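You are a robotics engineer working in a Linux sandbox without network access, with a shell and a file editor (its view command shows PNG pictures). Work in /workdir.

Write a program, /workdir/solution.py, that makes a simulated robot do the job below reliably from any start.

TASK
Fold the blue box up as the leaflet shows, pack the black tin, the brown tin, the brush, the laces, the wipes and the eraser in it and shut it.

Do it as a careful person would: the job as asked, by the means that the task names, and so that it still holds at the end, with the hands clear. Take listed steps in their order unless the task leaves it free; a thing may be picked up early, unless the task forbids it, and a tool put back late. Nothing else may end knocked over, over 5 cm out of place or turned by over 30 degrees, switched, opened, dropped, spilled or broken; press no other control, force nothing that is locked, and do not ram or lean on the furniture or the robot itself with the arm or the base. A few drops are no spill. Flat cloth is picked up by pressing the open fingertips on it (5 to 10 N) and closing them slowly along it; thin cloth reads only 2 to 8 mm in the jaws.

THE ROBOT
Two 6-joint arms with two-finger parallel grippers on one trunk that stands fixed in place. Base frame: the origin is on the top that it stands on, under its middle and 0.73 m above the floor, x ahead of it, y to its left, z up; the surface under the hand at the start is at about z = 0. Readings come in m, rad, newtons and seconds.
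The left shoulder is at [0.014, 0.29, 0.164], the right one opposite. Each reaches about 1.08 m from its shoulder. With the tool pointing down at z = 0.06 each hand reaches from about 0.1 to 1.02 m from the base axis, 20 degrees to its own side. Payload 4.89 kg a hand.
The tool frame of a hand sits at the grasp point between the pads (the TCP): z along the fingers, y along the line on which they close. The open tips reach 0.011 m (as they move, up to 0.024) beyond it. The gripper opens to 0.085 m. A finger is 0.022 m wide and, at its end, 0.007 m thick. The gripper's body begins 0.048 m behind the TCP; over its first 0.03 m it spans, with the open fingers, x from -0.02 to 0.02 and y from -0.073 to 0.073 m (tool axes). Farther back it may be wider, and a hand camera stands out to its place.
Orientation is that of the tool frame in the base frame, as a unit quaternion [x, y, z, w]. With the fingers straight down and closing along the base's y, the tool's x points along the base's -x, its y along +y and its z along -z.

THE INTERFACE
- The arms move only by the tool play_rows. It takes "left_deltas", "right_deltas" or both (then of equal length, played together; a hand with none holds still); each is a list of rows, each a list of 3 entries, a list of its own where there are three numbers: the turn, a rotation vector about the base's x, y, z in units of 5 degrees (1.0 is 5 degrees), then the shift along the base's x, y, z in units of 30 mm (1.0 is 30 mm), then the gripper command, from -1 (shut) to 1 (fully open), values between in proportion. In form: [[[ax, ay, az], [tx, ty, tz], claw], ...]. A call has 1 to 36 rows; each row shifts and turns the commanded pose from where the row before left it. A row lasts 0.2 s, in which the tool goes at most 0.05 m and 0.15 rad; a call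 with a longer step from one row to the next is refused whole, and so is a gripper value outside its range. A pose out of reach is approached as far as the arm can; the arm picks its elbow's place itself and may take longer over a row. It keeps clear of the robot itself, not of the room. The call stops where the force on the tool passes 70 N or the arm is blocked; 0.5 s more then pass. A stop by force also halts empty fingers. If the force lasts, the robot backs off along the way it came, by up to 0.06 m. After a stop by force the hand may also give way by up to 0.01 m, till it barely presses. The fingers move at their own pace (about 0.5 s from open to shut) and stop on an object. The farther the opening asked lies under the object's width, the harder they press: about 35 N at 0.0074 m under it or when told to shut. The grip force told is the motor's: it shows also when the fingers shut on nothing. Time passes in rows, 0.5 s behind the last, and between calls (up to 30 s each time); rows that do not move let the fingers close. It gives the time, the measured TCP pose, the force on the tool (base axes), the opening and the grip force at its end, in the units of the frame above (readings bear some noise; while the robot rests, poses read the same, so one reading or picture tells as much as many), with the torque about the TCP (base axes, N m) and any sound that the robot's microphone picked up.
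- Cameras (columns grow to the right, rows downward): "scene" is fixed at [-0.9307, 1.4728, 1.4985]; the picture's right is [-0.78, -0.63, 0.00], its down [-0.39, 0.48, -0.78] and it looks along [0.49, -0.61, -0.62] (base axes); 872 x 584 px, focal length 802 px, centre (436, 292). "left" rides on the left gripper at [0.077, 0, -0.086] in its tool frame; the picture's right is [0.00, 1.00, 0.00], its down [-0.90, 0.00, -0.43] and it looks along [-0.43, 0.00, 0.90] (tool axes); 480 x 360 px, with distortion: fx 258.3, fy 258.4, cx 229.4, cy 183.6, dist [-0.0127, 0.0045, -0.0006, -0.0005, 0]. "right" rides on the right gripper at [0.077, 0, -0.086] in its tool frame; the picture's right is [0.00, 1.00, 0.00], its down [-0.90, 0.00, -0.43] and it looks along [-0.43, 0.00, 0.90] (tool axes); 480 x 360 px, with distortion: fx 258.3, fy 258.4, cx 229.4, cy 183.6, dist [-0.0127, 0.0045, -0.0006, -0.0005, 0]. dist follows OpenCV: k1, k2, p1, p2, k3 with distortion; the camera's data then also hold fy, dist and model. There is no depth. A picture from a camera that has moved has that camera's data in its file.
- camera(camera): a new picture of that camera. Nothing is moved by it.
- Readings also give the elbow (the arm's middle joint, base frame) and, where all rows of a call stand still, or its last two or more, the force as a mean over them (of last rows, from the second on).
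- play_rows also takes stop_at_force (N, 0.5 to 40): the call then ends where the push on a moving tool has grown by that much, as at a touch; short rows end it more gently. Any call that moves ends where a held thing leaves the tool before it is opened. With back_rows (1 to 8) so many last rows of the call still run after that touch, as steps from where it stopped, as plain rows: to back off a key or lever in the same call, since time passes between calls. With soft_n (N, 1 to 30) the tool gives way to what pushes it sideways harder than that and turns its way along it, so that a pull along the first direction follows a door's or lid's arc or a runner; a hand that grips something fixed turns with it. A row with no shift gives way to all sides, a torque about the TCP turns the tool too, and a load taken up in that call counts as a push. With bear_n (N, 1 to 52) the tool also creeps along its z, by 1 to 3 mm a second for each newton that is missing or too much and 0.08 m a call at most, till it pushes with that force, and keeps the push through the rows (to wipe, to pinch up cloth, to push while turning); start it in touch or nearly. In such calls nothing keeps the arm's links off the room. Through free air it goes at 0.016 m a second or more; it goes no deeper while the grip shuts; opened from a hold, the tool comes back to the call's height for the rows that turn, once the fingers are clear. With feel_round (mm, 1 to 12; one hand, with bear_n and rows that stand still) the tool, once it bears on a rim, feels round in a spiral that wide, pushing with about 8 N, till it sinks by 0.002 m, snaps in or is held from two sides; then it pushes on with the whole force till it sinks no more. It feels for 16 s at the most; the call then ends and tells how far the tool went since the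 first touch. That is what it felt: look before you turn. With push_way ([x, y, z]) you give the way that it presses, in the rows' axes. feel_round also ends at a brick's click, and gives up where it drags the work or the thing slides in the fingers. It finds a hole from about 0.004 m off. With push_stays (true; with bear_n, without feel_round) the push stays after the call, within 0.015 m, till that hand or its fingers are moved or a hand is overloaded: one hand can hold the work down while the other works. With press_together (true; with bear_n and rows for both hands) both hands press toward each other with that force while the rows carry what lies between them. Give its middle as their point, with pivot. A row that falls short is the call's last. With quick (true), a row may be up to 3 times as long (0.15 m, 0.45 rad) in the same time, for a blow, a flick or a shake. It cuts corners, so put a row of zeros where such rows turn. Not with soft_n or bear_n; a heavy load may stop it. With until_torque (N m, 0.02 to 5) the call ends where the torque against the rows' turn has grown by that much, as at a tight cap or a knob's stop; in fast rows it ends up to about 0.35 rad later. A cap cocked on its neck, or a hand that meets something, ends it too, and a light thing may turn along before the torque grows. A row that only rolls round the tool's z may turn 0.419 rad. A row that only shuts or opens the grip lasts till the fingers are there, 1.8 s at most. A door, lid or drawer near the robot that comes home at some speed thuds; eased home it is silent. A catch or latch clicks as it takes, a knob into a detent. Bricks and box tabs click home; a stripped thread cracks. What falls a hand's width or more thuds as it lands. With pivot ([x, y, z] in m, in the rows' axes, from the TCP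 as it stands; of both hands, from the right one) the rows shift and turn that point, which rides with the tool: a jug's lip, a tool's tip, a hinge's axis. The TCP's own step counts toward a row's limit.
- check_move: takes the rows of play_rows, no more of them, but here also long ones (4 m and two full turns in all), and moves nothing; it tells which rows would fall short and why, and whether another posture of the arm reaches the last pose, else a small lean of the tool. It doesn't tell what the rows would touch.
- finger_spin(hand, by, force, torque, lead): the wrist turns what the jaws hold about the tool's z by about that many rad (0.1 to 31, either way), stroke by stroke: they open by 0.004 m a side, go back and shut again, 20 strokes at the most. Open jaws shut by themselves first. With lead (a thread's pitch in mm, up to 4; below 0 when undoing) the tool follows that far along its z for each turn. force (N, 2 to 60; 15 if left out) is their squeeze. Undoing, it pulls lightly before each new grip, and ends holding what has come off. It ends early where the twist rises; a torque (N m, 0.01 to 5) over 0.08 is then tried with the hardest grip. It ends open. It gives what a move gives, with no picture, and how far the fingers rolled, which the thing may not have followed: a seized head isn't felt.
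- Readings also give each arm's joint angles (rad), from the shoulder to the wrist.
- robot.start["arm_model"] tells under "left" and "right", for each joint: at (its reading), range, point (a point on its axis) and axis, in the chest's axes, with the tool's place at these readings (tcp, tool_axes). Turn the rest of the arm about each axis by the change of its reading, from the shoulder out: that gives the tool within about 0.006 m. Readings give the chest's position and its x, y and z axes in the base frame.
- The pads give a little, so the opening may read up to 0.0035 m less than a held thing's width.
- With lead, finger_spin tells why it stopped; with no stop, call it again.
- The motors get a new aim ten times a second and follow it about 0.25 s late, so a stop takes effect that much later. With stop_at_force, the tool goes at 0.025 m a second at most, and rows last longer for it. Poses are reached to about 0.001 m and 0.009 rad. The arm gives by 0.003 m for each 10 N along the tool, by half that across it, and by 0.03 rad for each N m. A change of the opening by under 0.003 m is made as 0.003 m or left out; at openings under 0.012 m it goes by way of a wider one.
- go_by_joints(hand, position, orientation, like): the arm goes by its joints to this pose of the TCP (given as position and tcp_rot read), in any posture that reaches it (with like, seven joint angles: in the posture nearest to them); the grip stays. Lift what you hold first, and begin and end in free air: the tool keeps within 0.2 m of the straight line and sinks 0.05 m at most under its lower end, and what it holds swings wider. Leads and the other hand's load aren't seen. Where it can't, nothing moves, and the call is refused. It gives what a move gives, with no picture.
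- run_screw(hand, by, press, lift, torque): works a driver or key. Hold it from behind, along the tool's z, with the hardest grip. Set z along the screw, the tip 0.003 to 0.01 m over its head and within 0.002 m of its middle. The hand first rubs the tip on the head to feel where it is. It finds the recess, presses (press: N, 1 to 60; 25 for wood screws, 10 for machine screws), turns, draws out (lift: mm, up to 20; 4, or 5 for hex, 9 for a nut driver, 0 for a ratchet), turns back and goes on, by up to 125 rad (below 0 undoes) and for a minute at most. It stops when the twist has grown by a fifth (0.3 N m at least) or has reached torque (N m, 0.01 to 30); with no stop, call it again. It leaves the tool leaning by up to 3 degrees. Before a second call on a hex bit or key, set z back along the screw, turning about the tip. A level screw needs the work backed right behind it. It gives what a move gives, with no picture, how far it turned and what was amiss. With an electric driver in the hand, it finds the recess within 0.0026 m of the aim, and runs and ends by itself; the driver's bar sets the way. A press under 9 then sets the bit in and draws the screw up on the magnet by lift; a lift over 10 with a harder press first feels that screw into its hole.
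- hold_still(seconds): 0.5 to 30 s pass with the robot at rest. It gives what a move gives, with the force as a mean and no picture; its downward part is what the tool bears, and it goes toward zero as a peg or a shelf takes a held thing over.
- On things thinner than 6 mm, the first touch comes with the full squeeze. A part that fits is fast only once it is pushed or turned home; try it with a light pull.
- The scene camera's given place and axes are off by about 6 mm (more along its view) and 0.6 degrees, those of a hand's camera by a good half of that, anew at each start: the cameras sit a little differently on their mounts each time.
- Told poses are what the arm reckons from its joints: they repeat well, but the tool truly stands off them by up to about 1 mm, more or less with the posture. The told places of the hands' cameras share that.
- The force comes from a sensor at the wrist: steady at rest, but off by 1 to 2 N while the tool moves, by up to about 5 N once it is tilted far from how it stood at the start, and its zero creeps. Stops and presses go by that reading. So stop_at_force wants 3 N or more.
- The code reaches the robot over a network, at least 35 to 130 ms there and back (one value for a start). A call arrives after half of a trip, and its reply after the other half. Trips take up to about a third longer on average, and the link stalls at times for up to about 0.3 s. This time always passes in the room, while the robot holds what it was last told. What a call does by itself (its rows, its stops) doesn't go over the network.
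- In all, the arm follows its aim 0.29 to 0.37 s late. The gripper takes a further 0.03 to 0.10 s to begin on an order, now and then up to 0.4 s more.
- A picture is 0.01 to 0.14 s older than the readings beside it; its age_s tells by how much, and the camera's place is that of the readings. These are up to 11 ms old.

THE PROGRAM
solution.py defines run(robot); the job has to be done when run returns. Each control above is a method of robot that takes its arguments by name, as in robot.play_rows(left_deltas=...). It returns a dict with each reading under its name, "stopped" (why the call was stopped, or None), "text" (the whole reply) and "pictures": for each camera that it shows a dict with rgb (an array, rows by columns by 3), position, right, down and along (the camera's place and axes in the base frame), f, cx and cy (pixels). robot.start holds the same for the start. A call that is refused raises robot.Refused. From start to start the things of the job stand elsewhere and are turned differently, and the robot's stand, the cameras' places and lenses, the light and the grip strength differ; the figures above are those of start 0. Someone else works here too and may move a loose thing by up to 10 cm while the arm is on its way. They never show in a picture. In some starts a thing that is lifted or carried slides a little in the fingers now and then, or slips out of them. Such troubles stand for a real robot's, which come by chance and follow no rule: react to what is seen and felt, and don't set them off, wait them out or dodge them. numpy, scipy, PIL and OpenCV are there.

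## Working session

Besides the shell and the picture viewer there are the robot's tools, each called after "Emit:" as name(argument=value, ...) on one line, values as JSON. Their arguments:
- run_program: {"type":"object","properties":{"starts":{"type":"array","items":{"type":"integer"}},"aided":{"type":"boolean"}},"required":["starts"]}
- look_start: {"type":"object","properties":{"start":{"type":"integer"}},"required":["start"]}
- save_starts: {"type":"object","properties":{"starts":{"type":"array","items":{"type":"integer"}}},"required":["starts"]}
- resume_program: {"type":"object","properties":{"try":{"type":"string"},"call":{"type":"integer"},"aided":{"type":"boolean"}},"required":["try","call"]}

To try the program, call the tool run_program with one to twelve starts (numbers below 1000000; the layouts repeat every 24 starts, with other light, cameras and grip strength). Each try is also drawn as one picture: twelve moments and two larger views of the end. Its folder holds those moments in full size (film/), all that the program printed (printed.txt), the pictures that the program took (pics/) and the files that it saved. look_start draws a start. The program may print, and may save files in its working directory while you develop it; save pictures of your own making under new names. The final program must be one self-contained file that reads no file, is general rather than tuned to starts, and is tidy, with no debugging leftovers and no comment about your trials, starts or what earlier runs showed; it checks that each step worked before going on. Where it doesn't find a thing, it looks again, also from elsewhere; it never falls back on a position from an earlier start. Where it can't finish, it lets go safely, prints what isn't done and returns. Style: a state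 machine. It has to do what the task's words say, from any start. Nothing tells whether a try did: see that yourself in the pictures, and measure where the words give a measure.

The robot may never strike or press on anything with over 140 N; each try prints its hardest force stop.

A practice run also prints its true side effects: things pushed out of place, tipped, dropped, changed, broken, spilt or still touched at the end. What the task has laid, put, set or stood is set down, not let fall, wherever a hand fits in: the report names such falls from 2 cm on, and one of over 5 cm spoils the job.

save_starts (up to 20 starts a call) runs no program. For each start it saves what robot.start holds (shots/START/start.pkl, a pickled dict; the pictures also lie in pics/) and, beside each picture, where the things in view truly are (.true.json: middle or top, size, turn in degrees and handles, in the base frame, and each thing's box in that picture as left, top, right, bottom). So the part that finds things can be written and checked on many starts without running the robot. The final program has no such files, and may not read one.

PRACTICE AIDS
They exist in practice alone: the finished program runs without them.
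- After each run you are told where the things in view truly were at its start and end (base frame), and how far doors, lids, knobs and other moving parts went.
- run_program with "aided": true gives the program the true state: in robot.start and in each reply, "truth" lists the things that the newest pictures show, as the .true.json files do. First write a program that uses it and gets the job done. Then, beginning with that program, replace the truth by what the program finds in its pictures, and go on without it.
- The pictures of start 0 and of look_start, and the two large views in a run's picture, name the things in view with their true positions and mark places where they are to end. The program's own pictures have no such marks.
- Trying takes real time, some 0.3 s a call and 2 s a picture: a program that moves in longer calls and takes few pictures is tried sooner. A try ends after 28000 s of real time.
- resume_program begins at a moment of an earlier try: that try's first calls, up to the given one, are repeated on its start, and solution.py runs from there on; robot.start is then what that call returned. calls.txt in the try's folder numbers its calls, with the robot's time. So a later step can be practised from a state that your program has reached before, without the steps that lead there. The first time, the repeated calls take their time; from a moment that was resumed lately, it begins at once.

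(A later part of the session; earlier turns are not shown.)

Emit:
resume_program(try="057_start0", call=453, aided=true)

```text
start 0: the program ran to its end; ended at 890 s after 45 calls; force stops 0; side effects: none; picture: runs/059_start0/film.png
truly, at the start (base frame, m): blue box middle [0.109, 0.234, 0.002], turned -3.0 degrees; black tin middle [0.142, -0.034, 0.011], turned 91.0 degrees; brown tin middle [0.181, -0.202, 0.011], turned 78.0 degrees; brush middle [0.04, -0.164, 0.012], turned 104.0 degrees; laces middle [0.312, 0.073, 0.009], turned -51.0 degrees; wipes middle [0.165, -0.287, 0.01], turned 71.0 degrees; eraser middle [0.246, -0.071, 0.009], turned 2.0 degrees; leaflet middle [0.596, 0.155, 0.133], turned -93.0 degrees; finished boot middle [0.637, -0.36, 0.045], turned -82.0 degrees; blue box right front ear middle [0.237, 0.115, 0.002], turned to -0.0 degrees (shut 90.0, open 0.0)
truly, at the end (base frame, m): blue box middle [0.206, 0.017, 0.002], turned 7.0 degrees; black tin middle [0.365, -0.405, 0.011], turned 92.0 degrees; blue box inside top [0.206, 0.019, 0.003], turned 7.0 degrees; brown tin middle [0.414, -0.339, 0.011], turned 72.0 degrees; brush middle [0.04, -0.164, 0.012], turned 104.0 degrees; laces middle [0.365, -0.48, 0.009], turned 0.0 degrees; wipes middle [0.304, -0.345, 0.01], turned 45.0 degrees; eraser middle [0.365, -0.27, 0.009], turned 0.0 degrees; blue box wall top middle [0.216, -0.065, 0.055], turned to 80.2 degrees (shut 90.0, open 0.0); blue box left back ear middle [0.118, 0.091, 0.029], turned to 87.8 degrees (shut 90.0, open 0.0); blue box right back ear middle [0.272, 0.112, 0.029], turned to 85.3 degrees (shut 90.0, open 0.0); blue box inner wall middle [0.216, -0.062, 0.03], turned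 to 98.9 degrees (shut 90.0, open 0.0); blue box left side middle [0.1, 0.004, 0.028], turned to 88.9 degrees (shut 90.0, open 0.0); blue box front wall middle [0.217, -0.069, 0.028], turned to 89.5 degrees (shut 90.0, open 0.0); blue box right side middle [0.312, 0.031, 0.028], turned to 88.9 degrees (shut 90.0, open 0.0); blue box back wall middle [0.192, 0.13, 0.002], turned to -0.1 degrees (shut 90.0, open 0.0)
truly, parts that move: blue box right front ear turns from 90 (shut) to 0 (open) degrees: -0 at the start, -0 to 91.6 on the way, 89.6 at the end; blue box inner wall turns from 90 (shut) to 0 (open) degrees: 26.1 at the start, 26.1 to 117.8 on the way, 98.9 at the end; blue box left back ear turns from 90 (shut) to 0 (open) degrees: 88.1 at the start, 87.8 to 88.1 on the way, 87.8 at the end; blue box right back ear turns from 90 (shut) to 0 (open) degrees: 85.5 at the start, 85.3 to 85.5 on the way, 85.3 at the end; blue box left side turns from 90 (shut) to 0 (open) degrees: 77.8 at the start, 77.8 to 88.9 on the way, 88.9 at the end; blue box right side turns from 90 (shut) to 0 (open) degrees: 78.6 at the start, 78.6 to 88.9 on the way, 88.9 at the end; blue box wall top turns from 90 (shut) to 0 (open) degrees: 1 at the start, 1 to 81.6 on the way, 80.2 at the end; blue box left front ear turns from 90 (shut) to 0 (open) degrees: 87.2 at the start, 87.2 to 91.6 on the way, 89.6 at the end
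 0 B [-19.9 -56.6  50.1] F[-12.   2.  51.] w0.0372
    0.026 FW 91 WT 11 IW 104 box 0 -1 0 B [-19.7 -86.8  47.7] F[-10.  -5.  51.] w0.0316
    0.022 FW 91 WT 18 IW 107 box 0 -1 0 B [-19.6 -87.1  44.6] F[-10.  -5.  50.] w0.0257
    call 467 play_rows stopped in row 3 (left hand): the held thing left the tool; the commanded pose is now the measured one None
    ready FW 89 WT 20 IW 114 box -1 0 0 A [ 75.1 -80.7  71.8] F[ 0. -0.  0.] w0.0000 B [-19.6 -87.5  42.4] F[-1.  1.  2.] w0.0236
    0.058 FW 89 WT 19 IW 114 box -1 0 0 A [ 75.5 -81.4  64.7] F[-4.  3. 17.] w0.0000
    0.053 FW 89 WT 20 IW 114 box 0 0 0 A [ 75.7 -81.9  64.4] F[-6.  4. 30.] w0.0000
    0.049 FW 89 WT 21 IW 114 box 0 0 -1 A [ 76.  -82.4  63.9] F[-8.  5. 41.] w0.0000
    0.046 FW 89 WT 22 IW 114 box 1 1 -1 A [ 76.2 -82.8  63.6] F[-10.   4.  49.] w0.0000
    0.043 FW 89 WT 24 IW 113 box 1 1 -1 A [ 76.4 -83.7  63.2] F[-12.   4.  57.] w0.0000
    dwell FW 88 WT 72 IW 74 box 4 3 -3 A [ 77.3 -82.2  59.6] F[-5.  6. 45.] w0.0000 B [-18.9 -88.2  41.8] F[ 2. -4.  0.] w0.0229
    call 476 play_rows stopped in row 1 (right hand): the held thing left the tool; the commanded pose is now the measured one None
    off FW 87 WT 57 IW 82 box 5 3 -3 A [ 75.3 -80.9  67.6] F[ 0.  0. -0.] w0.0000 B [-19.8 -87.1  43.4] F[0. 1. 2.] w0.0229
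    call 478 play_rows stopped in row 5 (right hand): the held thing left the tool; the commanded pose is now the measured one None
    0.018 FW 89 WT 56 IW 104 box 1 -1 0 B [-19.9 -89.3  27.8] F[-1. -2.  5.] w0.0189
    0.014 FW 90 WT 60 IW 111 box 1 0 0 B [-19.9 -88.5  26.3] F[-0.  1.  6.] w0.0136
    0.007 FW 90 WT 62 IW 118 box 1 1 -1 B [-20.2 -86.   25.3] F[-5.  1. 15.] w0.0093
    0.053 FW 90 WT 72 IW 108 box 1 1 -1 A [ 75.8 -81.4  61.1] F[-3.  2. 20.] w0.0000 B [-20.  -86.4  24.1] F[-3. -0. 12.] w0.0093
    0.049 FW 90 WT 79 IW 102 box 1 1 -1 A [ 76.  -81.6  59.7] F[-6.  5. 30.] w0.0000 B [-19.8 -86.3  23.4] F[-2. -2.  9.] w0.0096
    call 484 play_rows None click, click
    0.046 FW 90 WT 80 IW 100 box 1 1 -1 A [ 76.1 -81.7  59.5] F[-6.  6. 42.] w0.0000 B [-19.6 -86.4  23.2] F[-0. -2.  8.] w0.0096
    0.043 FW 90 WT 81 IW 99 box 2 1 -1 A [ 76.4 -81.9  59.3] F[-7.  6. 44.] w0.0000 B [-19.5 -86.5  23.1] F[ 0. -2.  8.] w0.0096
    off FW 90 WT 82 IW 99 box 2 1 -1 B [-19.4 -86.1  23.1] F[-0. -1.  8.] w0.0096
    end FW 90 WT 80 IW 99 box 2 0 -1
    look 206,17,7.1 share 0.83 err(0.3 0.2 0.1) | 7.0 0 FW:89.5 IW:98.9 LBE:87.8 LFE:89.6 LS:88.9 RBE:85.3 RFE:89.6 RS:88.9 WT:80.2
```

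```bash
cd /workdir && ls -la . src dev
```

```text
.:
total 148
drwxr-xr-x  9 agent agent  4096 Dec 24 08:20 .
drwxr-xr-x 22 root  root   4096 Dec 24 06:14 ..
drwxr-xr-x  2 agent agent  4096 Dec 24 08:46 __pycache__
drwxr-xr-x  2 agent agent  4096 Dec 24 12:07 dev
drwxr-xr-x  2 agent agent  4096 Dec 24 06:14 pics
drwxr-xr-x 79 agent agent  4096 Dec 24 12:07 runs
drwxr-xr-x 26 agent agent  4096 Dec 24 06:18 shots
-rw-r--r--  1 agent agent 99957 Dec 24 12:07 solution.py
drwxr-xr-x  2 agent agent  4096 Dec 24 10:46 src
drwxr-xr-x  3 agent agent  4096 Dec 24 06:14 start0

dev:
total 316
drwxr-xr-x 2 agent agent  4096 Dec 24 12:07 .
drwxr-xr-x 9 agent agent  4096 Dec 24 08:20 ..
-rw-r--r-- 1 agent agent  1198 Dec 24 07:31 b_arm_old.py
-rw-r--r-- 1 agent agent   451 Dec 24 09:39 build.py
-rw-r--r-- 1 agent agent  1230 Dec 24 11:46 cfg.py
-rw-r--r-- 1 agent agent 31712 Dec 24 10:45 courses.pkl
-rw-r--r-- 1 agent agent  1344 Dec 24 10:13 data.py
-rw-r--r-- 1 agent agent  3023 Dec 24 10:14 dbg.py
-rw-r--r-- 1 agent agent   794 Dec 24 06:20 e1.py
-rw-r--r-- 1 agent agent  1344 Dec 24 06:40 e10.py
-rw-r--r-- 1 agent agent  1532 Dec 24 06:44 e11.py
-rw-r--r-- 1 agent agent  1324 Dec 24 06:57 e12.py
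-rw-r--r-- 1 agent agent  1810 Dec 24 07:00 e13.py
-rw-r--r-- 1 agent agent  1946 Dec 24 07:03 e14.py
-rw-r--r-- 1 agent agent  1266 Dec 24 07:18 e15.py
-rw-r--r-- 1 agent agent  1940 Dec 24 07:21 e16.py
-rw-r--r-- 1 agent agent  3128 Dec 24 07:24 e17.py
-rw-r--r-- 1 agent agent   202 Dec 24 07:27 e18.py
-rw-r--r-- 1 agent agent   574 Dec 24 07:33 e19.py
-rw-r--r-- 1 agent agent   989 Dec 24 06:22 e2.py
-rw-r--r-- 1 agent agent  1067 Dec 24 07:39 e20.py
-rw-r--r-- 1 agent agent  1079 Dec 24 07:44 e21.py
-rw-r--r-- 1 agent agent   833 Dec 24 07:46 e22.py
-rw-r--r-- 1 agent agent   610 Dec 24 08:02 e23.py
-rw-r--r-- 1 agent agent   204 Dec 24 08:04 e24.py
-rw-r--r-- 1 agent agent  1150 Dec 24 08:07 e25.py
-rw-r--r-- 1 agent agent  1043 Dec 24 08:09 e26.py
-rw-r--r-- 1 agent agent  1170 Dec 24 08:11 e27.py
-rw-r--r-- 1 agent agent  1262 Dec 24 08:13 e28.py
-rw-r--r-- 1 agent agent   726 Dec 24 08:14 e29.py
-rw-r--r-- 1 agent agent   953 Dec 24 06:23 e3.py
-rw-r--r-- 1 agent agent  1707 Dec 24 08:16 e30.py
-rw-r--r-- 1 agent agent  1231 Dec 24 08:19 e31.py
-rw-r--r-- 1 agent agent   640 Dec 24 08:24 e32.py
-rw-r--r-- 1 agent agent  2058 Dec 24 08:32 e33.py
-rw-r--r-- 1 agent agent  2275 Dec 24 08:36 e34.py
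-rw-r--r-- 1 agent agent   663 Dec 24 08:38 e35.py
-rw-r--r-- 1 agent agent  1167 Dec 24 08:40 e36.py
-rw-r--r-- 1 agent agent  1244 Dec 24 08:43 e37.py
-rw-r--r-- 1 agent agent   927 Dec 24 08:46 e38.py
-rw-r--r-- 1 agent agent  1025 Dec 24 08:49 e39.py
-rw-r--r-- 1 agent agent   965 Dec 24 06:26 e4.py
-rw-r--r-- 1 agent agent  3143 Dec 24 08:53 e40.py
-rw-r--r-- 1 agent agent  1773 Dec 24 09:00 e41.py
-rw-r--r-- 1 agent agent  2076 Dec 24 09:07 e42.py
-rw-r--r-- 1 agent agent   695 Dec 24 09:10 e43.py
-rw-r--r-- 1 agent agent  2207 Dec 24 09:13 e44.py
-rw-r--r-- 1 agent agent  1485 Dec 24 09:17 e45.py
-rw-r--r-- 1 agent agent  1103 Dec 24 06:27 e5.py
-rw-r--r-- 1 agent agent  1339 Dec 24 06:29 e6.py
-rw-r--r-- 1 agent agent  1318 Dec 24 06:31 e7.py
-rw-r--r-- 1 agent agent  1893 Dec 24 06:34 e8.py
-rw-r--r-- 1 agent agent   788 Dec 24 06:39 e9.py
-rw-r--r-- 1 agent agent  5180 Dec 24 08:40 f1.py
-rw-r--r-- 1 agent agent  1432 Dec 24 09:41 fake.py
-rw-r--r-- 1 agent agent  2048 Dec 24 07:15 layouts.py
-rw-r--r-- 1 agent agent  3526 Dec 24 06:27 lib.py
-rw-r--r-- 1 agent agent  1851 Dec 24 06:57 lib2.py
-rw-r--r-- 1 agent agent  4261 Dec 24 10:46 log.py
-rw-r--r-- 1 agent agent   903 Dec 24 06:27 mont.py
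-rw-r--r-- 1 agent agent  4110 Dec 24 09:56 mounts.pkl
-rw-r--r-- 1 agent agent  1157 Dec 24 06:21 ortho.py
-rw-r--r-- 1 agent agent  2459 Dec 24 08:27 pack.py
-rw-r--r-- 1 agent agent   617 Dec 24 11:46 resume.py
-rw-r--r-- 1 agent agent  1330 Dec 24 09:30 s1.py
-rw-r--r-- 1 agent agent  1903 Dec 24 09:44 s2.py
-rw-r--r-- 1 agent agent  2120 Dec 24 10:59 sim.py
-rw-r--r-- 1 agent agent   520 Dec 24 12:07 x1.py
-rw-r--r-- 1 agent agent  1614 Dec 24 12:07 x2.py

src:
total 112
drwxr-xr-x 2 agent agent  4096 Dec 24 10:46 .
drwxr-xr-x 9 agent agent  4096 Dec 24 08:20 ..
-rw-r--r-- 1 agent agent  9812 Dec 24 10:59 a_rig.py
-rw-r--r-- 1 agent agent  6824 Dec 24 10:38 b_things.py
-rw-r--r-- 1 agent agent  8997 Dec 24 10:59 c_room.py
-rw-r--r-- 1 agent agent 27870 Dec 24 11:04 d_plans.py
-rw-r--r-- 1 agent agent 20534 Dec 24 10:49 e_sight.py
-rw-r--r-- 1 agent agent 10917 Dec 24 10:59 f_cell.py
-rw-r--r-- 1 agent agent  4355 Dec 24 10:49 g_job.py
```

```bash
cd /workdir && cat src/a_rig.py src/b_things.py
```

```text
import itertools
import math
import re
from collections import Counter
from contextlib import suppress
from dataclasses import astuple, dataclass, field, replace
from enum import Enum
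from functools import cached_property, partial

import cv2
import numpy as np
from scipy.spatial.transform import Rotation

UP = np.array([0.0, 0.0, 1.0])
DOWN = np.diag([-1.0, 1.0, -1.0])
OPEN = 0.085
FINGER_HALF = 0.011


class Trouble(Exception):
    """A step did not work out."""


class Bump(Trouble):
    """A hand met something."""


class NoWay(Trouble):
    """A hand finds no free way to a pose."""


class Slip(Trouble):
    """A held thing left the fingers."""


def turn(degrees):
    """Rotation about the vertical."""
    c, s = arc(1.0, degrees)
    return np.array([[c, -s, 0.0], [s, c, 0.0], [0.0, 0.0, 1.0]])


def rotation(vector):
    """Rotation by a rotation vector in degrees."""
    return cv2.Rodrigues(np.radians(np.array(vector, float)))[0]


def arc(radius, degrees):
    return radius * math.cos(math.radians(degrees)), radius * math.sin(math.radians(degrees))


def heading(degrees):
    """Level unit vector."""
    return np.array([*arc(1.0, degrees), 0.0])


def wrap(degrees, period=360.0):
    return (degrees + period / 2) % period - period / 2


def tip_length(width):
    """How far the fingertips reach beyond the TCP at an opening."""
    return float(np.interp(width, [0, 0.02, 0.03, 0.04, 0.05, 0.06, 0.07, 0.078, 0.085],
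                           [0.0239, 0.0241, 0.0236, 0.0226, 0.0211, 0.019, 0.0163, 0.0137, 0.011]))


@dataclass(frozen=True)
class Pose:
    """A hand's pose, given by a point at its fingertips.

    yaw turns the hand about the vertical (0: camera toward -x), lean tips its body toward a level
    direction (a vector as long as the angle, in degrees), and offset tells where the point lies
    from the middle of the fingertips, along the tool's x and y.
    """
    point: tuple
    yaw: float = 0.0
    lean: tuple = (0.0, 0.0, 0.0)
    width: float = 0.0
    offset: tuple = (0.0, 0.0)

    @cached_property
    def axes(self):
        return rotation((-self.lean[1], self.lean[0], 0.0)) @ turn(self.yaw) @ DOWN

    @cached_property
    def lever(self):
        return np.array([*self.offset, tip_length(self.width)])

    @cached_property
    def tcp(self):
        return np.array(self.point) - self.axes @ self.lever

    def but(self, **changes):
        return replace(self, **changes)

    def at_height(self, z):
        return self.but(point=(self.point[0], self.point[1], z))

    def shifted(self, by):
        return self.but(point=np.array(self.point) + by)

    def backed(self, distance):
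        return self.shifted(-distance * self.axes[:, 2])

    def opened(self, width):
        return self.like(self.but(width=width))

    def like(self, other):
        """The same tool pose, told by the opening and the point of another."""
        return self.but(point=self.tcp + self.axes @ other.lever, width=other.width, offset=other.offset)

    def toward(self, other, part):
        def mix(a, b):
            return np.array(a, float) * (1 - part) + np.array(b, float) * part
        return other.but(point=mix(self.point, other.point), yaw=float(mix(self.yaw, other.yaw)),
                         lean=mix(self.lean, other.lean))


class Rig:
    """The two arms, in a frame mirrored so that hand A is on the +y side, where the box's lid lies."""

    def __init__(self, robot):
        self.robot = robot
        self.reply, self.sounds = robot.start, ""
        self.set_sides(False)

    def set_sides(self, mirrored):
        self.mirrored = mirrored
        self.mirror = np.diag([1.0, -1.0 if mirrored else 1.0, 1.0])
        self.side = dict(zip("AB", ("right", "left") if mirrored else ("left", "right")))
        self.aim = {}
        for hand in "AB":
            self.aim[hand] = Pose((0, 0, 0), width=min(OPEN, self.opening(hand)))
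            self.sync(hand)

    def read(self, hand, name):
        return np.array(self.reply[f"{self.side[hand]}_{name}"], float)

    def opening(self, hand):
        return float(self.read(hand, "grip_width"))

    def force(self, hand):
        return self.mirror @ self.read(hand, "contact_force")

    def measured(self, hand):
        """Where a hand is, told like the pose that it was last sent to."""
        axes = self.mirror @ Rotation.from_quat(self.read(hand, "tcp_rot")).as_matrix() @ self.mirror
        back = -axes[:, 2]
        level = math.hypot(back[0], back[1])
        lean = np.array([back[0], back[1], 0.0]) * math.degrees(math.atan2(level, back[2])) / max(level, 1e-9)
        flat = Pose((0, 0, 0), 0.0, lean).axes.T @ axes
        joints = self.read(hand, "joint angles")
        rough = math.degrees(joints[0] - joints[6]) * (1 if hand == "B" else -1)
        yaw = rough + wrap(-math.degrees(math.atan2(flat[1, 0], flat[0, 0])) - rough)
        aim = self.aim[hand]
        point = self.mirror @ self.read(hand, "position") + axes @ aim.lever
        return aim.but(point=point, yaw=yaw, lean=lean)

    def sync(self, *hands):
        """Let the next move start from where the hands are."""
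        for hand in hands:
            self.aim[hand] = self.measured(hand)

    def steps(self, ways, step, swing):
        """Cut the hands' ways (lists of poses, played together) into steps of one row each."""
        now = {hand: self.aim[hand] for hand in ways}
        steps = []
        for leg in range(max(len(way) for way in ways.values())):
            goals = {hand: way[min(leg, len(way) - 1)] for hand, way in ways.items()}
            now = {hand: now[hand].like(goals[hand]) for hand in ways}
            count = 1
            for hand, goal in goals.items():
                angle = abs(goal.yaw - now[hand].yaw) + np.linalg.norm(np.subtract(goal.lean, now[hand].lean))
                shift = np.linalg.norm(np.subtract(goal.point, now[hand].point))
                count = max(count, math.ceil(angle / swing), math.ceil(shift / step))
            steps += [{hand: now[hand].toward(goals[hand], (i + 1) / count) for hand in ways} for i in range(count)]
            now = goals
        return steps

    def rows(self, steps):
        rows = {}
        for hand in steps[0]:
            poses = [self.aim[hand]] + [step[hand] for step in steps]
            rows[f"{self.side[hand]}_deltas"] = [
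                [(Rotation.from_matrix(self.mirror @ b.axes @ a.axes.T @ self.mirror).as_rotvec(True) / 5).tolist(),
                 (self.mirror @ (b.tcp - a.tcp) / 0.03).tolist(), min(1.0, 2 * b.width / OPEN - 1)]
                for a, b in zip(poses, poses[1:])]
        return rows

    def go(self, step=0.04, swing=8.0, rest=0, guard=None, carrying=False, **ways):
        """Move the hands through poses.

        step (m) and swing (degrees) are the most for one row, rest is a number of still rows at the
        end, and guard a force at which the move ends with a Bump.
        """
        ways = {hand: [way] if isinstance(way, Pose) else list(way) for hand, way in ways.items()}
        steps = self.steps(ways, step, swing)
        steps += steps[-1:] * rest
        options = {"stop_at_force": guard} if guard else {}
        while steps:
            part, steps = steps[:36], steps[36:]
            self.reply = self.robot.play_rows(**self.rows(part), **options)
            self.sounds += self.reply.get("heard") or ""
            self.aim.update(part[-1])
            stopped = self.reply["stopped"]
            if not stopped and "out of reach" in self.reply["text"]:
                stopped = "a pose was out of reach"
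            if stopped:
                self.sync("A", "B")
                row = re.search(r"row (\d+)", stopped)
                if "left the tool" not in stopped:
                    raise (Bump if "force" in stopped else Trouble)(stopped)
                if carrying or not row:
                    raise Slip(stopped)
                steps = part[int(row.group(1)) - 1:] + steps
                steps = self.steps({hand: [pose] for hand, pose in steps[0].items()}, step, swing) + steps[1:]

    def allows(self, hand, way):
        """Whether the robot finds every pose along a way in reach."""
        steps = self.steps({hand: way}, 0.08, 30.0)
        steps = steps[::-math.ceil(len(steps) / 36)][::-1]
        try:
            return "fall short" not in self.robot.check_move(**self.rows(steps))["text"]
        except self.robot.Refused:
            return False

    def grip(self, hand, width, rest=2, **options):
        """Open or shut a hand where it is."""
        self.go(**{hand: self.aim[hand].opened(width)}, rest=rest, **options)

    def wait(self, seconds):
        self.reply = self.robot.hold_still(seconds=seconds)

    def require(self, condition, complaint):
        if not condition:
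            raise Trouble(complaint)


@dataclass(frozen=True)
class Place:
    """A frame on the table."""
    x: float
    y: float
    yaw: float

    def at(self, x, y, z=0.0):
        return np.array([self.x, self.y, 0.0]) + turn(self.yaw) @ (x, y, z)

    def local(self, points):
        return (np.array(points) - (self.x, self.y, 0.0)) @ turn(self.yaw)

    def way(self, degrees):
        return heading(self.yaw + degrees)

    def frame(self, x, y, yaw=0.0):
        """A frame that is given within this one."""
        return Place(*self.at(x, y)[:2], self.yaw + yaw)

    def toward(self, other, part):
        return Place(self.x + part * (other.x - self.x), self.y + part * (other.y - self.y),
                     self.yaw + part * (other.yaw - self.yaw))

    def apart(self, other, lever=0.15):
        """How far two frames differ, a turn counted at the end of a lever."""
        return math.hypot(self.x - other.x, self.y - other.y) + lever * math.radians(abs(self.yaw - other.yaw))


# ---------------------------------------------------------------------------------------------
# The things. The box's frame lies in the middle of its floor, with y toward the lid.

CARD = 0.003
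FLOOR_X, FLOOR_Y = 0.1065, 0.0865
WALL = 0.0535
LID = 0.163


@dataclass(frozen=True)
class Panel:
    """A panel of the flat blank: it turns up about a hinge line, from which it lies toward out."""
    parent: str
    hinge: tuple
    out: float
    outline: tuple


def blank():
    def both(half):
        return tuple(half) + tuple((-x, y) for x, y in half[::-1])

    panels = {
        "floor": Panel("", (0, 0), 0, both([(0.1065, -0.0865), (0.1065, 0.0865)])),
        "front wall": Panel("floor", (0, -0.0865), -90, both([(0.1065, -0.1395), (0.1065, -0.0865)])),
        "wall top": Panel("front wall", (0, -0.1395), -90, both([(0.1032, -0.1465), (0.1032, -0.1395)])),
        "inner wall": Panel("wall top", (0, -0.1465), -90, both([
            (0.043, -0.1972), (0.045, -0.2002), (0.074, -0.2002), (0.076, -0.1972), (0.101, -0.1972),
            (0.1032, -0.1465)])),
        "back wall": Panel("floor", (0, 0.0865), 90, both([(0.1065, 0.0865), (0.1065, 0.14)])),
        "lid": Panel("back wall", (0, 0.14), 90, both([(0.1016, 0.14), (0.1016, 0.303)])),
        "flap": Panel("lid", (0, 0.303), 90, both([(0.0973, 0.303), (0.0858, 0.348)])),
    }
    side = [(0.1065, -0.0835), (0.1595, -0.0835), (0.1595, 0.0835), (0.1065, 0.0835)]
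    ear = [(0.11, 0.0835), (0.1576, 0.0835), (0.1576, 0.124), (0.1473, 0.1429), (0.11, 0.1429)]
    wing = [(0.1016, 0.1456), (0.1186, 0.1531), (0.1328, 0.1682), (0.143, 0.186), (0.1466, 0.201),
            (0.1466, 0.2793), (0.1016, 0.2968)]
    for name, sx, out in (("far", 1, 0), ("near", -1, 180)):
        panels[f"{name} side"] = Panel("floor", (sx * 0.1065, 0), out, tuple((sx * x, y) for x, y in side))
        panels[f"{name} wing"] = Panel("lid", (sx * 0.1016, 0.235), out, tuple((sx * x, y) for x, y in wing))
        for end, sy in (("front", -1), ("back", 1)):
            panels[f"{name} {end} ear"] = Panel(f"{name} side", (sx * 0.134, sy * 0.0835), sy * 90,
                                                tuple((sx * x, sy * y) for x, y in ear))
    return panels


PANELS = blank()


@dataclass(frozen=True)
class Carton:
    """The box: where its floor lies, and how far each panel is turned up (degrees)."""
    place: Place
    angles: dict = field(default_factory=dict)

    def angle(self, name):
        return self.angles.get(name, 0.0)

    def bent(self, angles):
        return Carton(self.place, {**self.angles, **angles})

    def moved(self, place):
        return Carton(place, self.angles)

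    @cached_property
    def frames(self):
        """For each panel the rotation and the shift that take its flat coordinates into the room."""
        frames = {"floor": (turn(self.place.yaw), self.place.at(0, 0))}
        for name, panel in PANELS.items():
            if panel.parent:
                axes, origin = frames[panel.parent]
                bend = rotation(heading(panel.out - 90) * self.angle(name))
                hinge = np.array([*panel.hinge, CARD / 2])
                frames[name] = axes @ bend, origin + axes @ (hinge - bend @ hinge)
        return frames

    def corners(self, name, z=CARD / 2):
        axes, origin = self.frames[name]
        return np.array([(*xy, z) for xy in PANELS[name].outline]) @ axes.T + origin

    def rim(self):
        """Points along the edges of all panels."""
        points = []
        for name in PANELS:
            corners = self.corners(name)
            for a, b in zip(corners, np.roll(corners, 1, axis=0)):
                points.append(np.linspace(a, b, math.ceil(np.linalg.norm(b - a) / 0.02), endpoint=False))
        return np.concatenate(points)

    def distance(self, points):
        """How far points are from the nearest panel that does not lie flat."""
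        gaps = [np.full(len(points), 1.0)]
        for name, (axes, origin) in self.frames.items():
            if axes[2, 2] < 0.999 or abs(origin[2]) > 0.002:
                low, high = np.min(PANELS[name].outline, axis=0), np.max(PANELS[name].outline, axis=0)
                gaps.append(block_distance((points - origin) @ axes, (*low, 0.0), (*high, CARD)))
        return np.min(gaps, axis=0)


@dataclass(frozen=True)
class Kind:
    """A thing to pack: its size, its colour, its place in the box and whether it is taken by its ends."""
    length: float
    width: float
    height: float
    colour: str
    slot: Place
    by_ends: bool = False

    @property
    def round(self):
        return self.length == self.width

    @cached_property
    def marks(self):
        """Points round the item (a tin: on its label's ring) in its own frame, and the outward normals there."""
        if self.round:
            normals = np.array([heading(a) for a in range(0, 360, 6)])
            return normals * 0.022, normals
        points, normals = [], []
        for side in range(4):
            out, along = (self.width, self.length) if side % 2 else (self.length, self.width)
            for t in np.linspace(0.003 - along / 2, along / 2 - 0.003, round(along / 0.003)):
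                points.append(turn(90 * side) @ (out / 2, t, 0.0))
                normals.append(heading(90 * side))
        return np.array(points), np.array(normals)

    def rim(self, place):
        """Points round the item, where it lies at a place."""
        points, normals = self.marks
        return place.at(0.0, 0.0, 0.01) + (normals * self.width / 2 if self.round else points) @ turn(place.yaw).T


KINDS = {
    "black tin": Kind(0.052, 0.052, 0.021, "metal", Place(-0.064, 0.028, 0.0)),
    "brown tin": Kind(0.052, 0.052, 0.021, "metal", Place(0.04, -0.036, 90.0)),
    "brush": Kind(0.092, 0.032, 0.023, "wood", Place(-0.04, -0.034, 0.0)),
    "laces": Kind(0.075, 0.030, 0.018, "red", Place(0.037, 0.036, 90.0)),
    "wipes": Kind(0.066, 0.044, 0.020, "green", Place(-0.008, 0.038, 90.0), by_ends=True),
    "eraser": Kind(0.052, 0.030, 0.018, "white", Place(0.075, 0.028, 90.0), by_ends=True),
}


def block_distance(points, low, high):
    beyond = np.maximum(np.array(low) - points, points - np.array(high))
    return np.linalg.norm(np.maximum(beyond, 0), axis=1) + np.minimum(beyond.max(axis=1), 0)


def post_distance(points, x, y, radius, top):
    beyond = np.stack([np.hypot(points[:, 0] - x, points[:, 1] - y) - radius, points[:, 2] - top], axis=1)
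    return np.linalg.norm(np.maximum(beyond, 0), axis=1) + np.minimum(beyond.max(axis=1), 0)


def item_distance(points, kind, place):
    if kind.round:
        return post_distance(points, place.x, place.y, kind.width / 2, kind.height)
    half = np.array([kind.length / 2, kind.width / 2, kind.height])
    return block_distance(place.local(points), -half, half)
```

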